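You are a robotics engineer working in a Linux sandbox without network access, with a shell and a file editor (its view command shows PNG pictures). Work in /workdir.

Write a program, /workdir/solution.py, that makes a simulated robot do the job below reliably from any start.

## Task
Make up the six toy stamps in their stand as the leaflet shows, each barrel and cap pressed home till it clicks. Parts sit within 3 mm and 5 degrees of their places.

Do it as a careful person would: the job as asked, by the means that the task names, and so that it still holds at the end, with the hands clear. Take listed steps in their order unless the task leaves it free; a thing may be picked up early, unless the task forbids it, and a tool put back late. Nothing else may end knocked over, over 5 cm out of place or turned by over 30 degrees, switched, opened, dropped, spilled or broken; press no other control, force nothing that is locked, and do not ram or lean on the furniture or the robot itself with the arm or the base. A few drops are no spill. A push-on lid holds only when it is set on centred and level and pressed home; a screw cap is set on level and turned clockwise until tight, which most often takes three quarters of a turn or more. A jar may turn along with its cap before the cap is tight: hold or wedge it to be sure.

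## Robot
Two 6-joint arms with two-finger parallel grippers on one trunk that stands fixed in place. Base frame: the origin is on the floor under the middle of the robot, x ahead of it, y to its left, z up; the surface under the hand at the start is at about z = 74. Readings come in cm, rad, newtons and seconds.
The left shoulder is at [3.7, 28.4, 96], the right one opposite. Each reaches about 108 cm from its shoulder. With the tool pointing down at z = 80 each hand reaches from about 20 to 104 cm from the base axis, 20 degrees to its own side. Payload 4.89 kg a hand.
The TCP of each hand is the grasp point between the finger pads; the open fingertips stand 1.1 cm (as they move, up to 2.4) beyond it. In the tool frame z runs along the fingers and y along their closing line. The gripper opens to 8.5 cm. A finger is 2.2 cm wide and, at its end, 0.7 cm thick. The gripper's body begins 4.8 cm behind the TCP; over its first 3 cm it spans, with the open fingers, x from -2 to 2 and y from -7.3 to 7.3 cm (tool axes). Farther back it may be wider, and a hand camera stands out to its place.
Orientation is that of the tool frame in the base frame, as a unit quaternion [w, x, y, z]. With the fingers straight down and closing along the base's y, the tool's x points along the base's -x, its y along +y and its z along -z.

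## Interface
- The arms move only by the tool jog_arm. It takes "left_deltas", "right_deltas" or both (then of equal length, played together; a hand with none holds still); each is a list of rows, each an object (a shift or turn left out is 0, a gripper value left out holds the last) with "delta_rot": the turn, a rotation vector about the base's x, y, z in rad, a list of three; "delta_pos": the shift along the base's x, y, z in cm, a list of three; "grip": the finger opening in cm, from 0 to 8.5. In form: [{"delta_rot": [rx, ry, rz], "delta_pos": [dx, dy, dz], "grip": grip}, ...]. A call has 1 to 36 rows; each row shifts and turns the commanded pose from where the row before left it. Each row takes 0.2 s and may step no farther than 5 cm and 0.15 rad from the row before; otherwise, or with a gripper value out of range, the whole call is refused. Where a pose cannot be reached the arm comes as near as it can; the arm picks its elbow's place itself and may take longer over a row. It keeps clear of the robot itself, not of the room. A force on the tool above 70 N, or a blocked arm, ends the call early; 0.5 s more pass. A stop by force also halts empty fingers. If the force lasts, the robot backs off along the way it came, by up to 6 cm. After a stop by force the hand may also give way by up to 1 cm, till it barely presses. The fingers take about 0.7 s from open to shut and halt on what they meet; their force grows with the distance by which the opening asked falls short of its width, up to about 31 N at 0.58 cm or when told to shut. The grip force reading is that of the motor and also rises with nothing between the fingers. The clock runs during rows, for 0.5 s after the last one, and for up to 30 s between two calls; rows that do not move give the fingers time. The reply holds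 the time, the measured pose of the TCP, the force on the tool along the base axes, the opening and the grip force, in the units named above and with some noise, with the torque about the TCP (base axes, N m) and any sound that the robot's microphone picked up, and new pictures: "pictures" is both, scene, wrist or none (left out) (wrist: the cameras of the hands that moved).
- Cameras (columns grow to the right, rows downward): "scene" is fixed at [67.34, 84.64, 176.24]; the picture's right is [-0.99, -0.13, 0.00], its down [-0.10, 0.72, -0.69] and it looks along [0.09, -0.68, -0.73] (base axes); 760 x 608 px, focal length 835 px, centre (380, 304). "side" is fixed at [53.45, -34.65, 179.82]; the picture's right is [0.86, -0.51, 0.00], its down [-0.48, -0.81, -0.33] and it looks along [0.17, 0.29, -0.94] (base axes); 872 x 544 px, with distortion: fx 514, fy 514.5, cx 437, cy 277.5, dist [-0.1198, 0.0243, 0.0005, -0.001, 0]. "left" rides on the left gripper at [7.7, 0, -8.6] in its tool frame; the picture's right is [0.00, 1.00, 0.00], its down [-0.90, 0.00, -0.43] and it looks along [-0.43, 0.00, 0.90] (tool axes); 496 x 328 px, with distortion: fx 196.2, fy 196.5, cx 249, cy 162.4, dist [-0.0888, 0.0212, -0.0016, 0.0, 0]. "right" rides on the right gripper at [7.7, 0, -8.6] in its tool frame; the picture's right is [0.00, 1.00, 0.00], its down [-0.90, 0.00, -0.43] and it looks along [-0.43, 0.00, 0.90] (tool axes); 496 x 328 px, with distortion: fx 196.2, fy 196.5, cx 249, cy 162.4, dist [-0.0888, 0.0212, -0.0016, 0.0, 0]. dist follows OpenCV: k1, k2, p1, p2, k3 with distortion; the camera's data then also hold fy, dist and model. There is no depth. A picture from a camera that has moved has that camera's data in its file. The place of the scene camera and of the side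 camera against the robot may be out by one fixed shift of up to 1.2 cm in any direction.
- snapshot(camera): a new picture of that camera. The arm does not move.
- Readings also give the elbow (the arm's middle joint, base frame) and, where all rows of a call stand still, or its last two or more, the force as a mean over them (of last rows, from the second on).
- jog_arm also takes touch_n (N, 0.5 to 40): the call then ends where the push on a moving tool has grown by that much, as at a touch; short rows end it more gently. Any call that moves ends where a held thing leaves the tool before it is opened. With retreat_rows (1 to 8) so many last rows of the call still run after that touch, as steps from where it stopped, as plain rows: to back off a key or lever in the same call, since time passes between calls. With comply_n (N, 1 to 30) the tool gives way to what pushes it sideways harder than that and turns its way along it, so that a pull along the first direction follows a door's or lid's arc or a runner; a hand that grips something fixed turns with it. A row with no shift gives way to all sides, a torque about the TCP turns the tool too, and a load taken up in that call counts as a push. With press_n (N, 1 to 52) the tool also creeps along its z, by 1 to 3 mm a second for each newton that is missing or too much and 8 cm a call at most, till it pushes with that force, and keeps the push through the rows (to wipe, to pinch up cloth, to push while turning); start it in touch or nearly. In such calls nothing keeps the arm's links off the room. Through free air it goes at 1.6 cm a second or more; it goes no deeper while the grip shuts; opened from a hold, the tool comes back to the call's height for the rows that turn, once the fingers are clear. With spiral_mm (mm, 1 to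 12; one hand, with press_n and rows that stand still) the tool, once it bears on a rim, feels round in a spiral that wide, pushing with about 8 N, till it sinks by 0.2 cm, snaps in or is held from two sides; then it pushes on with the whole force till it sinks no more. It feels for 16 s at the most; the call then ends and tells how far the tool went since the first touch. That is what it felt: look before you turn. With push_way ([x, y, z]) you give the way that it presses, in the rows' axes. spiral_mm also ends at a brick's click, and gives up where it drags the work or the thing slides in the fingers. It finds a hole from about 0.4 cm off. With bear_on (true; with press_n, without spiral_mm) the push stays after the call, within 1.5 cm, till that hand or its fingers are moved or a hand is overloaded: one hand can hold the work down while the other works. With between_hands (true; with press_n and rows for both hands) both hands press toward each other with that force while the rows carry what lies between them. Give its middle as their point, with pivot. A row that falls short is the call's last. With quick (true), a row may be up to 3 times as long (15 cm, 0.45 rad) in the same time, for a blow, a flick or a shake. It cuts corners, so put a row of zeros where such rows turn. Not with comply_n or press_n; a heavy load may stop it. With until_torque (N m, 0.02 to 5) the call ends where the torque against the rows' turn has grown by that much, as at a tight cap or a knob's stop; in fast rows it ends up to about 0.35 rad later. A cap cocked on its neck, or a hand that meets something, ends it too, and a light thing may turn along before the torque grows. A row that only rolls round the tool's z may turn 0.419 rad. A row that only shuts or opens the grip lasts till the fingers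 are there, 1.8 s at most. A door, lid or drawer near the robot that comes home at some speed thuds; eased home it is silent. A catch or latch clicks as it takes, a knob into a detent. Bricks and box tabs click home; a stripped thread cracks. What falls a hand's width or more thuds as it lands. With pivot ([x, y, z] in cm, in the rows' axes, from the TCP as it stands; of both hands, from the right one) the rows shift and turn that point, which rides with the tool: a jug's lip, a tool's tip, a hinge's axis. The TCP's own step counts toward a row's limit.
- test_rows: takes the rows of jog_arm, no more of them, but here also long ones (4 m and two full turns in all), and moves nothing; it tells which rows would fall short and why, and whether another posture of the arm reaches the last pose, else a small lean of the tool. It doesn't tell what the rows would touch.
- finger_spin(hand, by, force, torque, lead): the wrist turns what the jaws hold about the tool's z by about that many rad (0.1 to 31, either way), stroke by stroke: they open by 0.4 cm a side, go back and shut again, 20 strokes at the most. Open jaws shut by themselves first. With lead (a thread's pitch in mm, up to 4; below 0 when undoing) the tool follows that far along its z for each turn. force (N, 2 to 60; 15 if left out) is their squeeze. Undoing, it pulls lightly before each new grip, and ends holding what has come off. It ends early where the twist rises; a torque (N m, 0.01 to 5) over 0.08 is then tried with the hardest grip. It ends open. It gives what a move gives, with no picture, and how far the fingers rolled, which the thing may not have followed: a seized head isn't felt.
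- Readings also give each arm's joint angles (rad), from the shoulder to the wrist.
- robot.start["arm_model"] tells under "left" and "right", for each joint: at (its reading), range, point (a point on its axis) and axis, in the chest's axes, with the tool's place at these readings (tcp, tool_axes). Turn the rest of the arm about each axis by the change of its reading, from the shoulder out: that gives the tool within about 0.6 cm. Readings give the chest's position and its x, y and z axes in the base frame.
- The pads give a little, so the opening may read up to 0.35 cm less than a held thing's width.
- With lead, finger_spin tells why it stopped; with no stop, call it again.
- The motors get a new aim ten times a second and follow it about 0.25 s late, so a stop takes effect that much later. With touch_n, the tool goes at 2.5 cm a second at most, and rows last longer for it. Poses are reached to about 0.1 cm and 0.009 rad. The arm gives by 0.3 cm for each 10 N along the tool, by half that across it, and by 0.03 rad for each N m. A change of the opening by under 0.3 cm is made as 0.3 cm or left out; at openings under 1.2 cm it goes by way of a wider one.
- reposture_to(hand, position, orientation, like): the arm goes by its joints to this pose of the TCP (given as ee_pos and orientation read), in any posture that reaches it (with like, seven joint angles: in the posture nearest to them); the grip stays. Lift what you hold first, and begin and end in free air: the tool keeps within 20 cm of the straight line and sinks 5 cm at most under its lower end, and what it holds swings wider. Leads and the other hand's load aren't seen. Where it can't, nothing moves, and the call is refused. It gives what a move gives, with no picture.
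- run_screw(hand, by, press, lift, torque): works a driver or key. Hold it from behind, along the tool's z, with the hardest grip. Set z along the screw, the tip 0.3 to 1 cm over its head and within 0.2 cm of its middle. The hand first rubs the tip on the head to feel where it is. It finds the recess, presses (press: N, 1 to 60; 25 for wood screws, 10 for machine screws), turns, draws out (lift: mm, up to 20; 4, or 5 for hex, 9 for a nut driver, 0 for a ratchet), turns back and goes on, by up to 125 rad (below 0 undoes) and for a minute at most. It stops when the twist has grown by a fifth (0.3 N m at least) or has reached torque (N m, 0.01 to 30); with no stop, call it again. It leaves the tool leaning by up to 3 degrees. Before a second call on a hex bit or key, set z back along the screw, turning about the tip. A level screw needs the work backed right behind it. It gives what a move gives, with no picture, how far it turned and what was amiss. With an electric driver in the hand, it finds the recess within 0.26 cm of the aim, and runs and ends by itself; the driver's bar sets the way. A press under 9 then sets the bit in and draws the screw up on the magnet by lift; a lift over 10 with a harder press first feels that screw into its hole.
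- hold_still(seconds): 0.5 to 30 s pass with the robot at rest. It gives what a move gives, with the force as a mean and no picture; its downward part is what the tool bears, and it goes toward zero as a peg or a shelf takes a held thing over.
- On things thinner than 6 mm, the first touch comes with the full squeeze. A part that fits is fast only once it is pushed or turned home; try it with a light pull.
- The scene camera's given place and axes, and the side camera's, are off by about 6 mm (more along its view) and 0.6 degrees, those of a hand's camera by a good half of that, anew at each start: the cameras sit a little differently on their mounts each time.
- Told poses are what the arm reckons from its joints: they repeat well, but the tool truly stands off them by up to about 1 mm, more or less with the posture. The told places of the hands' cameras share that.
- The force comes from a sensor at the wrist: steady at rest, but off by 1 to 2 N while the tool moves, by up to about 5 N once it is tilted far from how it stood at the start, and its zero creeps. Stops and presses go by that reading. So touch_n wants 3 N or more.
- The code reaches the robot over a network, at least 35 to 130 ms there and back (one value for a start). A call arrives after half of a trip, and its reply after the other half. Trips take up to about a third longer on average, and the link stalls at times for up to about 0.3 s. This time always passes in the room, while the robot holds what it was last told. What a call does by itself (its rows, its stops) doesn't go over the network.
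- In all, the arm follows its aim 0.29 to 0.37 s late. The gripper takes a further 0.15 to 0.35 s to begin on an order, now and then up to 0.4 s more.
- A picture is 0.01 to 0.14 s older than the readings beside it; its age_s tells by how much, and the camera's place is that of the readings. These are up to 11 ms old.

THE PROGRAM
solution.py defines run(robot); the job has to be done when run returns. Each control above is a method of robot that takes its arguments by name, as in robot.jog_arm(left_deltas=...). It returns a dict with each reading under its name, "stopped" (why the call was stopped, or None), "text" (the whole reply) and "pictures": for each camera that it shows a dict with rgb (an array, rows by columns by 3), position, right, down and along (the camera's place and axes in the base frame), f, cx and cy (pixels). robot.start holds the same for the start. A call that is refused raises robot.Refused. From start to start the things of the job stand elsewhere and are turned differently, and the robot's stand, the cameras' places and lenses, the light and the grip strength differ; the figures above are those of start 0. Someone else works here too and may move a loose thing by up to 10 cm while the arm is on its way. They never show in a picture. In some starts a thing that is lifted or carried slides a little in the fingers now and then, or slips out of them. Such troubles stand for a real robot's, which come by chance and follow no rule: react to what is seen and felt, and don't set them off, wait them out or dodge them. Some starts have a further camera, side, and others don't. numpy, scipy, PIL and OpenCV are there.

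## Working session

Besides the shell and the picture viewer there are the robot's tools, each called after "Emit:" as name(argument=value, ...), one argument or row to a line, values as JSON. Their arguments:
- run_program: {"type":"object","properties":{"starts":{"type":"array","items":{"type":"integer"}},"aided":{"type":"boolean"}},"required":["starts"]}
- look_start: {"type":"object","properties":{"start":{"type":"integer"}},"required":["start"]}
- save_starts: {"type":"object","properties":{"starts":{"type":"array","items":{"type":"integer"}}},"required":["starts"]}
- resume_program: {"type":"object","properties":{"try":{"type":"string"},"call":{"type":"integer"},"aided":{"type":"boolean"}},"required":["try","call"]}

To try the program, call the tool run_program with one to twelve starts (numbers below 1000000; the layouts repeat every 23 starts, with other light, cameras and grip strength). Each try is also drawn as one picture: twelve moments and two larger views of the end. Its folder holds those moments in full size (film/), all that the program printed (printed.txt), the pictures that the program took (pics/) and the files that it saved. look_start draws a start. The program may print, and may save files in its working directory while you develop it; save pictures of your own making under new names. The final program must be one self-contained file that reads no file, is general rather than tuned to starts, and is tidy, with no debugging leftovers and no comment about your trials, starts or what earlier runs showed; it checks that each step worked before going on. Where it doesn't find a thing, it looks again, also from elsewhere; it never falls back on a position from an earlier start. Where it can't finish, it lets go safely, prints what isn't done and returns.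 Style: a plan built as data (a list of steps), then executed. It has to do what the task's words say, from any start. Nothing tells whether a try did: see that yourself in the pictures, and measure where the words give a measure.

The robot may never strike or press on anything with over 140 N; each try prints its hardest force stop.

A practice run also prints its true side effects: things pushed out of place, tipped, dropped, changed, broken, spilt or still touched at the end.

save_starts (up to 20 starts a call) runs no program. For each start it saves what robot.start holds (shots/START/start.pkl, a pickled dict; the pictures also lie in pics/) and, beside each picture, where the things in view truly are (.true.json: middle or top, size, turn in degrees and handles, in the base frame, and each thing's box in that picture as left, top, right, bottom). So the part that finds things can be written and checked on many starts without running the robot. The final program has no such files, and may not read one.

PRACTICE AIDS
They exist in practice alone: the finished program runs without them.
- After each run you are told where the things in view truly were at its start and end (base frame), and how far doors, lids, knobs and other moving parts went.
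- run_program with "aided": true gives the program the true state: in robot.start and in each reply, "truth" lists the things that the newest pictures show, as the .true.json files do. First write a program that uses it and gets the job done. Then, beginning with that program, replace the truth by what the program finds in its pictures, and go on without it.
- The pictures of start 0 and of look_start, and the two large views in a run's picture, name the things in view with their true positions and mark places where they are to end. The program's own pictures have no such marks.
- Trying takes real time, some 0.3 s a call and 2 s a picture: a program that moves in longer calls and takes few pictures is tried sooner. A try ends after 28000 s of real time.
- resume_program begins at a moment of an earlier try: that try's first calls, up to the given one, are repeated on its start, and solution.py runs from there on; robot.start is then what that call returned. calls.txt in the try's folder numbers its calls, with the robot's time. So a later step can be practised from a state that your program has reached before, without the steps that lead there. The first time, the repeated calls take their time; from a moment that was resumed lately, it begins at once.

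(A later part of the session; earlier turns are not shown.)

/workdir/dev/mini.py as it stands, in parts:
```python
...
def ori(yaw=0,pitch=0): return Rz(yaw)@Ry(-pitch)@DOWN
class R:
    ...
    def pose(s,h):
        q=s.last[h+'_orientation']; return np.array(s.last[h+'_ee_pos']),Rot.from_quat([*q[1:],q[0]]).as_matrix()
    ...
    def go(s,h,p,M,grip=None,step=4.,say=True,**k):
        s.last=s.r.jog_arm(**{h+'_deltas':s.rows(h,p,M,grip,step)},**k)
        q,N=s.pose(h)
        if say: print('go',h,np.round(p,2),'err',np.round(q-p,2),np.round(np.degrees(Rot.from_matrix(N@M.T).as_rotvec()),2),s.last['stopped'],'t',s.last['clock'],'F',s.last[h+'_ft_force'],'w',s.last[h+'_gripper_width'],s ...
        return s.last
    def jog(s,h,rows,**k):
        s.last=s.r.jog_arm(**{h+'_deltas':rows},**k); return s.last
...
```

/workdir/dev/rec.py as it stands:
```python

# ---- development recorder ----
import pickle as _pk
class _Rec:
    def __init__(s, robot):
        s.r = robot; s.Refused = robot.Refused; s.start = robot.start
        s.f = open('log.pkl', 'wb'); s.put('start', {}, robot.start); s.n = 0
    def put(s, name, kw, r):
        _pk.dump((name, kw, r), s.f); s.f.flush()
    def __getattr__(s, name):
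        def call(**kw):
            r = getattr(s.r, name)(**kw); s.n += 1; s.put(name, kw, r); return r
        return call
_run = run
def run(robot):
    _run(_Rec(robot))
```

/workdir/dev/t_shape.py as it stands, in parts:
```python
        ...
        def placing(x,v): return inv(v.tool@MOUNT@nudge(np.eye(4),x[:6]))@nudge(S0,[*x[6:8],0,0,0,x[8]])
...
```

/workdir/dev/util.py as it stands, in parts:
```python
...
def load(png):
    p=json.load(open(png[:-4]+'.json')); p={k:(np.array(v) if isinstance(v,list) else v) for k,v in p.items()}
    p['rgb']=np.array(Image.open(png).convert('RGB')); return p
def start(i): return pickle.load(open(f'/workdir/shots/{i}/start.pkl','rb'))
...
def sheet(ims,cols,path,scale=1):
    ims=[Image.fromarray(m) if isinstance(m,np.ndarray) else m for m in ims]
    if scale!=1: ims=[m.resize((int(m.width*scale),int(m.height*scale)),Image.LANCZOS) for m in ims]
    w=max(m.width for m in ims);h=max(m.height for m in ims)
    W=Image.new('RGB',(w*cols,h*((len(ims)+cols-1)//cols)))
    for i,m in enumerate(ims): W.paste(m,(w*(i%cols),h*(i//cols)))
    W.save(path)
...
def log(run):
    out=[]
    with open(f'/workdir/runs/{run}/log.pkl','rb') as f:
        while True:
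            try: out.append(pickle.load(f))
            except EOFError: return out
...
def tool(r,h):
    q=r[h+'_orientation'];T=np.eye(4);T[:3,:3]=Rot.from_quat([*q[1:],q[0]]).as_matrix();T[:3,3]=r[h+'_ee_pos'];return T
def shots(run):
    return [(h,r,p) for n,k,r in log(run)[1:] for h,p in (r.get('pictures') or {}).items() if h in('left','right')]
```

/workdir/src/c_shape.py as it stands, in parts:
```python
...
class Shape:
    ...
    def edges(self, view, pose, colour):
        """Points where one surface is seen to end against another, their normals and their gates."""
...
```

View /workdir/v/a.png

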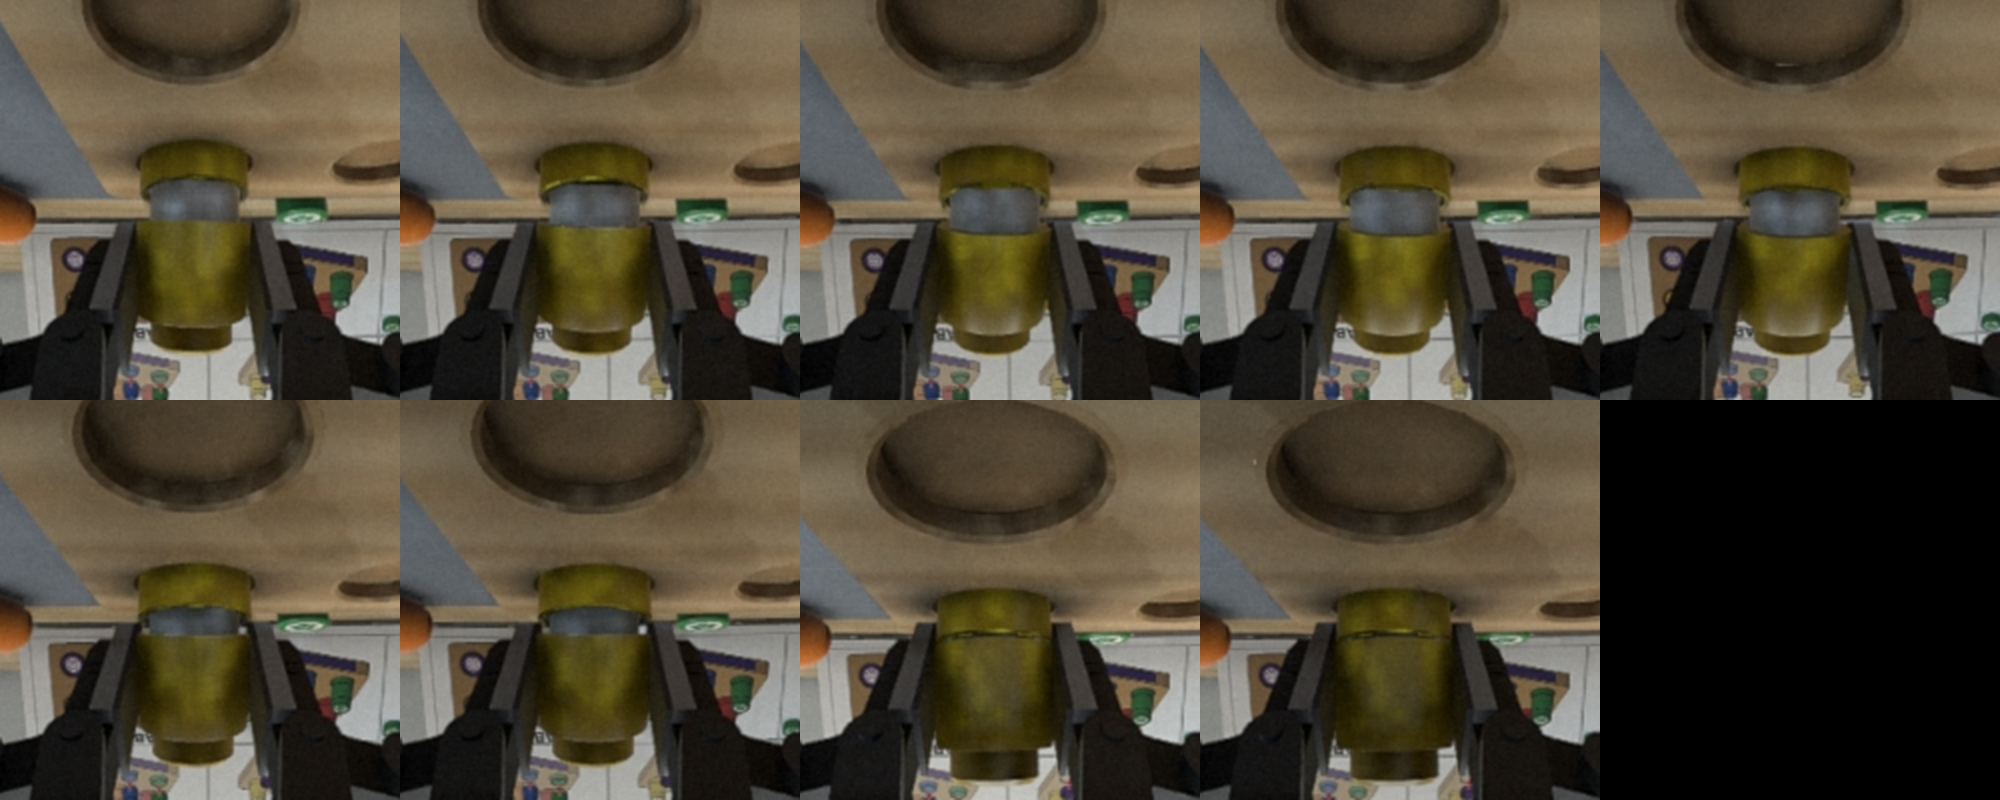

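```bash
cd /workdir; cat > dev/exp1.py <<'E'
def run(robot):
    r=R(robot); h='right'; S=np.array([84.7,-4.85]); H=np.array([87.72,-11.07])
    def say(x): print('   ',x[h+'_ee_pos'],x[h+'_ft_force'],x[h+'_torque'],x[h+'_gripper_width'],x['clock'],[l for l in x['text'].split('\n') if not l.startswith(('left','right','chest','clock'))])
    say(r.jog(h,[{'grip':4.6},{},{}],pictures='wrist'))
    p,M=r.pose(h); r.go(h,p-M[:,2]*5+[0,0,1],M,pictures='wrist')
    r.go(h,[*H,88],ori(0),grip=0,pictures='wrist')
    r.go(h,[*H,86],ori(0),grip=0,pictures='wrist')
    say(r.jog(h,[{'delta_pos':[0,0,-.1]}]*30,touch_n=3,pictures='wrist'))
    for i in range(22):
        x=r.jog(h,[{'delta_pos':[0,0,-.08]},{},{}],pictures='wrist' if i%4==0 else 'none'); say(x)
        if abs(x[h+'_ft_force'][2])>40: break
    r.go(h,[*H,88],ori(0),grip=5,pictures='wrist')
E
cat dev/mini.py dev/exp1.py dev/rec.py > solution.py; sed -n 18,22p runs/007_start0/calls.txt | cut -c1-150
```

```text
18 36.9 s jog_arm
19 37.8 s jog_arm
20 41.5 s jog_arm
21 42.8 s jog_arm
22 44.2 s jog_arm
```

Emit:
resume_program(
  try="007_start0",
  call=20,
)

```text
start 0: the program ran to its end; ended at 83 s after 28 calls; force stops 0; side effects: none; picture: runs/009_start0/film.png
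truly, at the start (base frame, cm): red dust cup middle [80.5, 17.5, 75.5], turned -146.0 degrees; orange dust cup middle [95.2, 26.4, 75.5], turned 127.0 degrees; yellow dust cup middle [86.5, -20.2, 75.5], turned 95.0 degrees; green dust cup middle [86.9, 18.7, 75.5], turned -96.0 degrees; blue dust cup middle [77.2, 26.2, 75.5], turned -40.0 degrees; purple dust cup middle [93.5, 15.5, 75.5], turned -123.0 degrees; red stamp barrel middle [82.5, -33.9, 76.2], turned 109.0 degrees; red picture cap middle [83.4, 11.5, 75.3], turned 122.0 degrees; orange stamp barrel middle [96.5, -21.9, 76.2], turned 24.0 degrees; orange picture cap middle [72.9, -3.7, 75.3], turned -116.0 degrees; yellow stamp barrel middle [77.7, -24.9, 76.2], turned -87.0 degrees; yellow picture cap middle [73.5, 3.5, 75.3], turned 110.0 degrees; green stamp barrel middle [70.5, -25.5, 76.2], turned -141.0 degrees; green picture cap middle [98.6, -4.8, 75.3], turned -180.0 degrees; blue stamp barrel middle [76.9, 9.0, 76.2], turned -147.0 degrees; blue picture cap middle [68.3, -12.1, 75.3], turned 44.0 degrees
truly, at the end (base frame, cm): red dust cup middle [80.5, 17.5, 75.5], turned -146.0 degrees; orange dust cup middle [95.2, 26.4, 75.5], turned 127.0 degrees; yellow dust cup middle [87.8, -11.0, 77.5], turned 98.0 degrees; green dust cup middle [86.9, 18.7, 75.5], turned -96.0 degrees; blue dust cup middle [77.2, 26.2, 75.5], turned -40.0 degrees; purple dust cup middle [93.5, 15.5, 75.5], turned -123.0 degrees; red stamp barrel middle [82.8, -33.8, 76.2], turned 39.0 degrees; red picture cap middle [83.4, 11.5, 75.3], turned 122.0 degrees; orange stamp barrel middle [96.7, -22.2, 76.2], turned -46.0 degrees; orange picture cap middle [72.9, -3.7, 75.3], turned -116.0 degrees; yellow stamp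 barrel middle [87.8, -11.0, 79.6], turned 173.0 degrees; yellow picture cap middle [73.5, 3.5, 75.3], turned 110.0 degrees; green stamp barrel middle [70.6, -25.7, 76.2], turned -84.0 degrees; green picture cap middle [98.6, -4.8, 75.3], turned -180.0 degrees; blue stamp barrel middle [77.0, 8.8, 76.2], turned -89.0 degrees; blue picture cap middle [68.3, -12.1, 75.3], turned 44.0 degrees
ne t 44.4 F [0.9, -0.9, -0.3] w 4.64 [0.267, 0.824, 0.0, 1.489, 3.012, 1.744, 0.208]
go right [ 87.72 -11.07  88.  ] err [ 0.01 -0.04  0.04] [0.34 0.   0.11] None t 46.4 F [0.4, -0.4, 0.0] w 0.0 [0.206, 1.07, 0.0, 0.606, 1.679, 1.566, 0.204]
go right [ 87.72 -11.07  86.  ] err [-0.07  0.05 -0.03] [-0.23  0.    0.11] None t 47.3 F [0.0, -0.7, -0.2] w 0.0 [0.209, 1.082, 0.0, 0.635, 1.717, 1.574, 0.208]
    [87.69, -11.03, 84.42] [-0.3, -0.5, 0.4] [0.11, -0.07, 0.01] 0.0 51.9 ["stopped in row 20 (right hand): the force on the tool changed by as much as was asked; the commanded pose now lies on the row's line, as far along as the tool got"]
    [87.69, -11.03, 84.41] [-0.6, -0.3, 2.1] [0.06, -0.11, 0.01] 0.0 53.2 []
    [87.69, -11.03, 84.39] [-0.7, -0.5, 3.4] [0.08, -0.1, 0.0] 0.0 54.6 []
    [87.69, -11.03, 84.39] [-0.8, -0.4, 3.8] [0.08, -0.12, 0.0] 0.0 55.9 []
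    [87.7, -11.02, 84.38] [-0.8, -0.5, 5.2] [0.08, -0.08, 0.0] 0.0 57.4 []
    [87.72, -11.02, 84.37] [-0.8, -0.5, 7.2] [0.08, -0.07, 0.0] 0.0 58.7 []
    [87.68, -11.04, 84.35] [-0.2, -0.4, 8.1] [0.07, -0.11, 0.0] 0.0 60.0 []
    [87.67, -11.04, 84.35] [-0.3, -0.5, 8.2] [0.09, -0.07, 0.01] 0.0 61.4 []
    [87.71, -11.02, 84.34] [-0.8, -0.6, 10.2] [0.08, -0.05, 0.0] 0.0 62.7 []
    [87.69, -11.02, 84.33] [-0.6, -0.4, 11.6] [0.06, -0.13, 0.01] 0.0 64.1 []
    [87.75, -10.97, 84.33] [-1.3, -0.8, 13.9] [0.09, -0.04, 0.01] 0.0 65.4 []
    [87.76, -10.97, 84.34] [-1.2, -0.7, 13.7] [0.07, -0.09, 0.0] 0.0 66.8 []
    [87.75, -10.97, 84.33] [-0.8, -0.8, 15.0] [0.08, -0.09, 0.0] 0.0 68.1 []
    [87.72, -10.99, 84.24] [-0.6, -1.1, 15.9] [0.04, 0.02, 0.01] 0.0 69.4 ['heard: snap']
    [87.72, -11.0, 84.24] [-0.5, -0.9, 17.1] [0.05, 0.02, 0.02] 0.0 70.8 []
    [87.72, -11.0, 84.24] [-0.5, -0.9, 17.0] [0.05, 0.02, 0.02] 0.0 72.1 []
    [87.72, -11.0, 84.24] [-0.7, -0.9, 18.6] [0.06, 0.04, 0.01] 0.0 73.4 []
    [87.73, -11.0, 84.24] [-0.9, -1.1, 20.4] [0.07, 0.05, 0.01] 0.0 74.8 []
    [87.74, -11.0, 84.23] [-1.3, -1.0, 22.1] [0.04, 0.05, 0.01] 0.0 76.1 []
    [87.75, -11.0, 84.23] [-1.7, -1.0, 23.8] [0.01, 0.08, 0.02] 0.0 77.5 []
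    [87.75, -11.0, 84.23] [-1.5, -1.2, 23.6] [0.04, 0.09, 0.02] 0.0 78.8 []
    [87.76, -11.0, 84.23] [-1.8, -1.3, 25.6] [0.03, 0.12, 0.01] 0.0 80.1 []
    [87.76, -11.0, 84.23] [-2.3, -1.3, 27.3] [0.03, 0.12, 0.01] 0.0 81.5 []
go right [ 87.72 -11.07  88.  ] err [-0.07 -0.06 -1.64] [-0.34  0.34  0.11] None t 83.1 F [-0.5, -0.4, -0.2] w 5.04 [0.208, 1.084, 0.0, 0.621, 1.7, 1.574, 0.208]
```

```bash
cd /workdir; cat > dev/exp1.py <<'E'
def run(robot):
    r=R(robot); h='right'; H=np.array([87.77,-11.0])
    def say(x): print('   ',x[h+'_ee_pos'],x[h+'_ft_force'],x[h+'_gripper_width'],x['clock'],[l[:30] for l in x['text'].split('\n') if not l.startswith(('left','right','chest','clock'))])
    r.go(h,[80,-4,89],ori(0),grip=4.6,say=False)
    r.go(h,[73.5,3.5,84],ori(0),grip=4.6,pictures='wrist',say=False)
    r.go(h,[73.5,3.5,77.25],ori(0),step=2,pictures='wrist')
    say(r.jog(h,[{'grip':2.3}],pictures='wrist'))
    r.go(h,[73.5,3.5,88],ori(0),say=False)
    r.go(h,[*H,87],ori(0),pictures='wrist',say=False)
    r.go(h,[*H,85.2],ori(0),pictures='wrist')
    say(r.jog(h,[{'delta_pos':[0,0,-.1]}]*30,touch_n=3,pictures='wrist'))
    for i in range(16):
        x=r.jog(h,[{'delta_pos':[0,0,-.12]},{},{}],pictures='wrist' if i%5==0 else 'none'); say(x)
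        if abs(x[h+'_ft_force'][2])>30: break
E
cat dev/mini.py dev/exp1.py dev/rec.py > solution.py; tail -1 runs/009_start0/calls.txt | cut -c1-150
```

```text
48 83.1 s jog_arm
```

Emit:
resume_program(
  try="009_start0",
  call=48,
)

```text
start 0: the program ran to its end; ended at 120 s after 24 calls; force stops 0; side effects: toy cap yellow is still touched; picture: runs/010_start0/film.png
truly, at the start (base frame, cm): red dust cup middle [80.5, 17.5, 75.5], turned -146.0 degrees; orange dust cup middle [95.2, 26.4, 75.5], turned 127.0 degrees; yellow dust cup middle [86.5, -20.2, 75.5], turned 95.0 degrees; green dust cup middle [86.9, 18.7, 75.5], turned -96.0 degrees; blue dust cup middle [77.2, 26.2, 75.5], turned -40.0 degrees; purple dust cup middle [93.5, 15.5, 75.5], turned -123.0 degrees; red stamp barrel middle [82.5, -33.9, 76.2], turned 109.0 degrees; red picture cap middle [83.4, 11.5, 75.3], turned 122.0 degrees; orange stamp barrel middle [96.5, -21.9, 76.2], turned 24.0 degrees; orange picture cap middle [72.9, -3.7, 75.3], turned -116.0 degrees; yellow stamp barrel middle [77.7, -24.9, 76.2], turned -87.0 degrees; yellow picture cap middle [73.5, 3.5, 75.3], turned 110.0 degrees; green stamp barrel middle [70.5, -25.5, 76.2], turned -141.0 degrees; green picture cap middle [98.6, -4.8, 75.3], turned -180.0 degrees; blue stamp barrel middle [76.9, 9.0, 76.2], turned -147.0 degrees; blue picture cap middle [68.3, -12.1, 75.3], turned 44.0 degrees
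truly, at the end (base frame, cm): red dust cup middle [80.5, 17.5, 75.5], turned -146.0 degrees; orange dust cup middle [95.2, 26.4, 75.5], turned 127.0 degrees; yellow dust cup middle [87.9, -11.0, 77.4], turned 95.0 degrees; green dust cup middle [86.9, 18.7, 75.5], turned -96.0 degrees; blue dust cup middle [77.2, 26.2, 75.5], turned -40.0 degrees; purple dust cup middle [93.5, 15.5, 75.5], turned -123.0 degrees; red stamp barrel middle [82.8, -33.8, 76.2], turned 39.0 degrees; red picture cap middle [83.4, 11.5, 75.3], turned 122.0 degrees; orange stamp barrel middle [96.7, -22.2, 76.2], turned -46.0 degrees; orange picture cap middle [72.9, -3.7, 75.3], turned -116.0 degrees; yellow stamp barrel middle [87.9, -11.0, 79.5], turned 170.0 degrees; yellow picture cap middle [87.9, -11.0, 81.7], turned 107.0 degrees; green stamp barrel middle [70.6, -25.7, 76.2], turned -84.0 degrees; green picture cap middle [98.6, -4.8, 75.3], turned -180.0 degrees; blue stamp barrel middle [77.0, 8.8, 76.2], turned -89.0 degrees; blue picture cap middle [68.3, -12.1, 75.3], turned 44.0 degrees
go right [73.5   3.5  77.25] err [0.01 0.04 0.05] [0.11 0.11 0.  ] None t 87.5 F [0.2, 0.2, 0.1] w 4.64 [0.428, 0.986, 0.0, 1.059, 2.046, 1.569, 0.426]
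    [73.5, 3.53, 77.29] [0.2, 0.0, 0.1] 3.0 89.8 []
go right [ 87.77 -11.    85.2 ] err [ 0.02 -0.01  0.05] [0.23 0.   0.  ] None t 94.0 F [-0.2, -0.3, -0.8] w 3.0 [0.208, 1.089, 0.0, 0.641, 1.731, 1.566, 0.206]
    [87.8, -11.02, 83.76] [0.2, -0.5, 1.1] 3.0 98.2 ['stopped in row 18 (right hand)']
    [87.8, -11.02, 83.75] [0.4, -0.5, 2.6] 3.0 99.5 []
    [87.81, -11.02, 83.73] [0.3, -0.6, 4.4] 3.0 100.9 []
    [87.82, -11.02, 83.72] [0.0, -0.6, 6.1] 3.0 102.2 []
    [87.85, -11.01, 83.71] [0.0, -0.6, 7.8] 3.0 103.5 []
    [87.82, -11.01, 83.61] [0.1, -1.0, 9.3] 3.0 105.2 ['heard: snap']
    [87.84, -11.01, 83.6] [-1.0, -1.2, 11.0] 3.0 106.5 []
    [87.86, -11.01, 83.6] [-1.5, -1.3, 12.9] 3.0 107.9 []
    [87.84, -11.02, 83.59] [-0.7, -1.3, 14.1] 3.0 109.2 []
    [87.87, -11.01, 83.59] [-1.2, -1.3, 15.9] 3.0 110.5 []
    [87.87, -11.01, 83.58] [-1.2, -1.1, 17.4] 3.0 111.9 []
    [87.89, -10.98, 83.58] [-1.7, -1.4, 19.0] 3.0 113.2 []
    [87.93, -10.96, 83.52] [-1.9, -1.5, 20.1] 2.96 114.6 []
    [87.94, -10.97, 83.51] [-2.5, -1.8, 22.3] 2.96 115.9 []
    [87.95, -10.97, 83.5] [-2.9, -1.9, 23.9] 2.96 117.2 []
    [87.96, -10.97, 83.47] [-2.9, -1.9, 25.4] 2.96 118.6 []
    [87.93, -10.98, 83.41] [-1.8, -1.7, 26.5] 2.96 119.9 []
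```

```bash
cd /workdir; cat > src/a_base.py <<'E'
"""Make up six toy stamps in their stand, in the order of the leaflet.

Lengths are in cm, angles in degrees unless a name says otherwise, and poses are 4 x 4 matrices.
A part's own frame has its origin in the middle and z along the axis, upward in the finished stamp.
"""
from collections import Counter, namedtuple
from copy import copy
from dataclasses import dataclass

import cv2
import numpy as np
from scipy.spatial.transform import Rotation

# ----------------------------------------------------------------------------- the job

KINDS = ("cup", "barrel", "cap")
BACK_ROW, FRONT_ROW = ("red", "orange", "yellow"), ("green", "blue", "purple")
PLAN = [(kind, colour) for row in (BACK_ROW, FRONT_ROW) for kind in KINDS for colour in row]

TABLE_Z, MAT_Z, STAND_Z = 74.0, 74.6, 77.3
MAT_HALF, STAND_HALF = np.array([15.5, 35.0]), np.array([6.2, 9.5])
HOLE_PITCH, HOLE_DEPTH = 6.15, 0.7
HOLES = {colour: np.array([x * HOLE_PITCH / 2, (1 - i) * HOLE_PITCH, -HOLE_DEPTH])
         for x, row in ((1, BACK_ROW), (-1, FRONT_ROW)) for i, colour in enumerate(row)}
HOME = {"cup": 0.9, "barrel": 2.95, "cap": 5.1}  # height of each part's middle above its hole's floor
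HUES = {"red": 1, "orange": 23, "yellow": 46, "green": 129, "blue": 221, "purple": 268}
WOOD_HUE = 32


class Trouble(Exception):
    """A step did not work; the message says what was seen or felt."""


# ----------------------------------------------------------------------------- geometry

X, Y, Z = np.eye(3)
LOCKED = 1e-3  # the spread of a fitted parameter that is not to change


def norm(v):
    return np.linalg.norm(v, axis=-1)


def unit(v):
    return v / np.maximum(norm(v), 1e-9)[..., None]


def dot(a, b):
    return np.sum(a * b, axis=-1)


def angle(a, b):
    return np.degrees(np.arccos(np.clip(dot(unit(a), unit(b)), -1, 1)))


def ramp(value, low, high):
    return np.clip((value - low) / (high - low), 0, 1)


def frame(x, y, z, origin):
    """Poses from their axes and origins, which may be stacked."""
    top = np.stack(np.broadcast_arrays(x, y, z, origin), axis=-1)
    return np.concatenate([top, np.broadcast_to([0, 0, 0, 1.0], top.shape[:-2] + (1, 4))], axis=-2)


def shift(vector):
    return frame(X, Y, Z, np.asarray(vector, float))


def turn(axis, degrees):
    radians = np.radians(degrees)[..., None]
    return frame(*(v * np.cos(radians) + np.cross(axis, v) * np.sin(radians) + axis * dot(axis, v) * (1 - np.cos(radians))
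                   for v in (X, Y, Z)), np.zeros(3))


def nudge(pose, change):
    """The pose shifted by change[:3] and turned about its own origin by the rotation vector change[3:]."""
    moved = pose.copy()
    moved[:3, :3] = cv2.Rodrigues(np.radians(change[3:]))[0] @ pose[:3, :3]
    moved[:3, 3] += change[:3]
    return moved


def swing(pose, axis):
    """The pose turned about its origin, by the shortest way, till its z lies along the axis."""
    return nudge(pose, np.r_[0, 0, 0, unit(np.cross(pose[:3, 2], axis)) * angle(pose[:3, 2], axis)])


def inv(pose):
    return np.linalg.inv(pose)


def place_of(pose):
    return pose[..., :3, 3]


def axis_of(pose):
    return pose[..., :3, 2]


def carry(pose, points):
    return points @ np.swapaxes(pose[..., :3, :3], -1, -2) + pose[..., None, :3, 3]


def heading(vector):
    return np.degrees(np.arctan2(vector[..., 1], vector[..., 0]))


def wrap(degrees, period=360):
    return (degrees + period / 2) % period - period / 2


def rotation_between(start, end):
    """The rotation vector, in radians, that turns one pose into another."""
    return Rotation.from_matrix(end[..., :3, :3] @ np.swapaxes(start[..., :3, :3], -1, -2)).as_rotvec()


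def box_distance(points, half):
    """Signed distance from a box about the origin."""
    excess = np.abs(points) - half
    return norm(np.maximum(excess, 0)) + np.minimum(excess.max(-1), 0)


def outside(pose, half, points):
    """Signed distance, seen from above, of points from the rectangle at this pose."""
    return box_distance((points[..., :2] - pose[:2, 3]) @ pose[:2, :2], half)


def circle(count):
    a = (np.arange(count) + 0.5) * 2 * np.pi / count
    return np.stack([np.cos(a), np.sin(a), 0 * a], axis=1)


def lattice(*axes):
    return np.stack(np.meshgrid(*axes, indexing="ij"), axis=-1)


def box_skin(low, high, spacing):
    """Points that cover the faces of a box."""
    points = lattice(*(np.linspace(a, b, int((b - a) / spacing) + 2) for a, b in zip(low, high))).reshape(-1, 3)
    return points[((points == low) | (points == high)).any(1)]


def disc(radius):
    """A round structuring element, its radius in cells."""
    steps = np.arange(-int(radius), int(radius) + 1)
    return (norm(lattice(steps, steps)) <= radius).astype(np.uint8)


# ----------------------------------------------------------------------------- the hand

MOUNT = frame(Y, unit(np.array([-0.903, 0, -0.43])), unit(np.array([-0.43, 0, 0.903])), np.array([7.7, 0, -8.6]))
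PAD_HALF, WIDE_OPEN = 1.1, 8.5


def tip_reach(opening):
    """How far the fingertips stand beyond the TCP; they swing on links as the hand shuts."""
    return np.sqrt(5.75 ** 2 - (opening / 2 - 0.55) ** 2) - 3.3


def finger_boxes(opening):
    """Pads, finger bones, knuckles and linkage as (low corner, high corner) in the tool's frame."""
    gap, tip = opening / 2, tip_reach(opening)
    side = [((-PAD_HALF, gap, tip - 3.8), (PAD_HALF, gap + 0.75, tip)),
            ((-0.8, gap, tip - 4.4), (0.8, gap + 1.4, tip - 1.9)),
            ((-1.5, gap, tip - 6.6), (1.5, gap + 3.6, tip - 4.0)),
            ((-2.0, 0, -10.5), (2.0, 7.3, -4.8))]
    return side + [((a[0], -b[1], a[2]), (b[0], -a[1], b[2])) for a, b in side]


BODY_BOXES = [((-3.8, -3.8, -21.0), (3.8, 3.8, -10.0)),
              ((3.8, -1.3, -12.3), (9.6, 1.3, -8.2)),
              ((-5.9, -1.9, -12.8), (-3.5, 1.9, -8.5))]


E
cat > src/b_view.py <<'E'
# ----------------------------------------------------------------------------- pictures

class View:
    """One picture of a hand's camera, balanced so that the mat is a grey of brightness 1."""

    def __init__(self, picture, tool, opening, mount, mat, last_grey):
        self.tool, self.pose = tool, tool @ mount
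        self.lens = np.array([[picture["f"], 0, picture["cx"]],
                              [0, picture.get("fy", picture["f"]), picture["cy"]], [0, 0, 1]])
        self.dist = np.array(picture.get("dist", np.zeros(5)), float)
        self.rgb = cv2.GaussianBlur(picture["rgb"].astype(np.float32), (0, 0), 0.6)
        self.open = np.pad(np.ones(np.subtract(self.rgb.shape[:2], 6), np.float32), 3)
        self.open = self.behind([carry(tool, box_skin(*box, 1.5)) for box in finger_boxes(opening)]).open
        self.grey = self.mat_grey(mat, last_grey)
        self.rgb /= self.grey
        red, green, blue = cv2.split(self.rgb)
        self.tones = cv2.merge([red - green, (red + green) / 2 - blue, 0.3 * green])
        self.hue, self.sat, self.value = cv2.split(cv2.cvtColor(self.rgb, cv2.COLOR_RGB2HSV))
        self.maps = {}

    def behind(self, solids):
        """The same view with the pixels shut that these solids, given as clouds of points, cover."""
        view = copy(self)
        view.open = self.open.copy()
        for points in solids:
            points = carry(inv(self.pose), points)
            points = points[points[:, 2] > 0.4 * norm(points)]
            if len(points) > 2:
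                hull = cv2.convexHull(self.pixels(points).round().astype(np.int32))
                cv2.fillConvexPoly(view.open, hull, 0)
                cv2.polylines(view.open, [hull], True, 0, 3)
        return view

    def mat_grey(self, mat, last_grey):
        """The commonest colour among the cooler pixels where the mat lies."""
        rows, columns = self.open.shape
        pixels = np.mgrid[0:columns:4, 0:rows:4].reshape(2, -1).T
        u, v = pixels[self.shows(pixels) & (outside(mat, MAT_HALF, self.on_level(pixels, MAT_Z)) < 0)].T
        if len(u) < 600 and last_grey is not None:
            return last_grey
        logs = np.log(self.rgb[v, u] + 1)
        coolness = logs[:, 2] - logs[:, 0]
        low, high = np.percentile(coolness, [55, 88])
        centre = np.median(logs[(coolness >= low) & (coolness <= high)], axis=0)
        for _ in range(6):
            off = logs - centre
            weight = np.exp(-(off.mean(1) / 0.3) ** 2 - off.var(1) / 0.05 ** 2) + 1e-9
            centre = weight @ logs / weight.sum()
        return np.exp(centre).astype(np.float32)

    def likeness(self, name):
        """How much each pixel looks like the named paint, or wood, mat, white or bright."""
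        if name not in self.maps:
            if name == "bright":
                found = self.value
            elif name == "white":
                found = ramp(self.rgb.min(2), 1.0, 1.35) * ramp(self.sat, 0.35, 0.2)
            elif name == "mat":
                found = ramp(self.sat, 0.22, 0.12) * ramp(self.value, 0.45, 0.6) * ramp(self.value, 1.7, 1.4)
            elif name == "wood":
                found = ramp(np.abs(self.hue - WOOD_HUE), 14, 8) * ramp(self.sat, 0.15, 0.3) * ramp(self.sat, 0.7, 0.55)
            else:
                off = np.abs(wrap(self.hue - HUES[name]))
                found = ramp(self.sat * self.value, 0.08, 0.2) * ramp(self.sat, 0.15, 0.3)
                if name in ("orange", "yellow"):
                    apart = (self.hue - WOOD_HUE) * np.sign(HUES[name] - WOOD_HUE)
                    found *= ramp(off, 14, 9) * ramp(apart / 8 + (self.sat - 0.45) / 0.25, 0.6, 1.1)
                else:
                    found *= ramp(off, 13, 8) if name == "red" else ramp(off, 26, 16)
            self.maps[name] = found.astype(np.float32)
        return self.maps[name]

    def pixels(self, points):
        """Pixels of points given in the camera's frame; those far outside the picture are pushed off it."""
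        x, y = np.moveaxis(points[..., :2] / np.maximum(points[..., 2:], 1e-3), -1, 0)
        r = np.minimum(x * x + y * y, 4)
        k1, k2, p1, p2, k3 = self.dist
        gain = 1 + r * (k1 + r * (k2 + r * k3))
        cross = np.clip(x * y, -4, 4)
        u = x * gain + 2 * p1 * cross + p2 * (r + 2 * np.minimum(x * x, 4))
        v = y * gain + 2 * p2 * cross + p1 * (r + 2 * np.minimum(y * y, 4))
        return np.clip(np.stack([u, v], axis=-1), -9, 9) * self.lens.diagonal()[:2] + self.lens[:2, 2]

    def project(self, points):
        return self.pixels((points - place_of(self.pose)) @ self.pose[:3, :3])

    def range_to(self, point):
        return norm(point - place_of(self.pose))

    def rays(self, pixels):
        """Directions, in the camera's frame, through the pixels."""
        flat = cv2.undistortPointsIter(np.reshape(pixels, (-1, 1, 2)).astype(float), self.lens, self.dist,
                                       None, None, (cv2.TERM_CRITERIA_COUNT, 15, 0))[:, 0]
        return unit(np.c_[flat, np.ones(len(flat))])

    def on_level(self, pixels, z):
        rays = self.rays(pixels) @ self.pose[:3, :3].T
        return place_of(self.pose) + rays * (z - self.pose[2, 3]) / np.minimum(rays[:, 2:], -1e-3)

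    @staticmethod
    def read(image, pixels):
        """Values of the image at a list or a grid of pixels, and zero outside it."""
        grid = np.asarray(pixels, np.float32).reshape(len(pixels), -1, 2)
        values = cv2.remap(image, grid[..., 0], grid[..., 1], cv2.INTER_LINEAR)
        return values.reshape(np.shape(pixels)[:-1] + image.shape[2:])

    def shows(self, pixels):
        """Which pixels lie in the picture and are not covered."""
        return self.read(self.open, pixels) > 0.5


def find_edges(view, pixels, normals, gates, reach):
    """Search each normal for the edge where the gate's likeness falls; gives offsets and weights."""
    steps = np.arange(-reach - 2, reach + 2.1, 0.5)
    line = pixels[:, None] + normals[:, None] * steps[:, None]
    tones = view.read(view.tones, line)
    likeness = np.zeros(line.shape[:2])
    for name in set(gates):
        likeness[gates == name] = view.read(view.likeness(name), line[gates == name])
    slope = norm(tones[:, 5:-3] - tones[:, 3:-5])
    fall = np.clip(likeness[:, :-8] - likeness[:, 8:], 0, 1)
    offsets = steps[4:-4]
    peak = (slope[:, 1:-1] >= slope[:, :-2]) & (slope[:, 1:-1] >= slope[:, 2:])
    merit = (slope * fall * np.exp(-0.5 * (offsets / reach) ** 2))[:, 1:-1] * peak
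    rows, best = np.arange(len(pixels)), merit.argmax(1) + 1
    before, top, after = (slope[rows, best + i] for i in (-1, 0, 1))
    between = np.clip((after - before) / np.maximum(4 * top - 2 * before - 2 * after, 1e-6), -1, 1)
    weights = ramp(fall[rows, best], 0.15, 0.6) * ramp(top, 0.02, 0.12) * (merit.max(1) > 0)
    return offsets[best] + 0.5 * between, weights


def align(views, edges_of, placing, spread, reaches):
    """Fit parameters so that a model's edges lie on the pictures' edges.

    placing(x, view) gives the model's pose in that camera's frame, edges_of(view, that pose) its edge points,
    their normals in the picture and their gates. Each parameter is drawn to zero as its spread says.
    Gives the parameters and the share of the edge points that found their edge.
    """
    x, share = np.zeros(len(spread)), 0.0
    for reach in reaches:
        slopes, errors, weights = [], [], []
        for view in views:
            pose = placing(x, view)
            points, normals, gates = edges_of(view, pose)
            if len(points):
                pixels = view.pixels(carry(pose, points))
                offsets, found = find_edges(view, pixels, normals, gates, reach)
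                nudged = np.stack([placing(x + d, view) for d in 0.01 * np.eye(len(x))])
                slopes.append(dot(view.pixels(carry(nudged, points)) - pixels, normals).T / 0.01)
                errors.append(offsets)
                weights.append(found)
        if not errors:
            return x, 0.0
        slopes, errors, weights = np.concatenate(slopes), np.concatenate(errors), np.concatenate(weights)
        step, prior = np.zeros(len(x)), np.diag(1 / np.square(spread))
        for scale in np.array([1, 0.5, 0.25, 0.2]) * reach:
            trust = weights / (1 + ((errors - slopes @ step) / scale) ** 2) ** 2
            step = np.linalg.solve(slopes.T * trust @ slopes + prior, slopes.T * trust @ errors - prior @ x)
        x = x + step
        share = np.mean((np.abs(errors - slopes @ step) < 0.9) & (weights > 0.2))
    return x, share


def edge_normals(view, pose, points, tangents):
    """Pixels of model points and the picture's normals to their tangents."""
    pixels = view.pixels(carry(pose, points))
    along = unit(view.pixels(carry(pose, points + 0.01 * tangents)) - pixels)
    return pixels, along[:, ::-1] * [1, -1]


E
cat > dev/load.py <<'E'
import sys; sys.path.insert(0,'/workdir/dev')
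from util import *
import util, glob as _g
for _f in sorted(_g.glob('/workdir/src/[a-z]_*.py')): exec(compile(open(_f).read(),_f,'exec'))
MAT0=shift([80,-3,MAT_Z])
def views(run,mount=None,mat=MAT0):
    out=[];g={}
    for h,r,p in shots(run):
        v=View(p,tool(r,h),r[h+'_gripper_width'],MOUNT if mount is None else mount[h],mat,g.get(h)); g[h]=v.grey; v.hand=h; v.raw=p['rgb']; out.append(v)
    return out
E
mv src/c_shape.py dev/old_shape.py
python - <<'E'
exec(open('/workdir/dev/load.py').read())
V=views('005_start1'); W=views('009_start0'); U=views('010_start0')
ims=[]
for v in [V[0],V[8],W[0],W[3],U[2],U[4]]:
    im=v.raw.copy(); c,_=cv2.findContours((v.open<.5).astype('u1'),cv2.RETR_LIST,cv2.CHAIN_APPROX_NONE); cv2.drawContours(im,c,-1,(255,0,255),1); ims.append(im)
sheet(ims,3,'/workdir/v/a.png',1.3)
E
```

```text
(no output)
```

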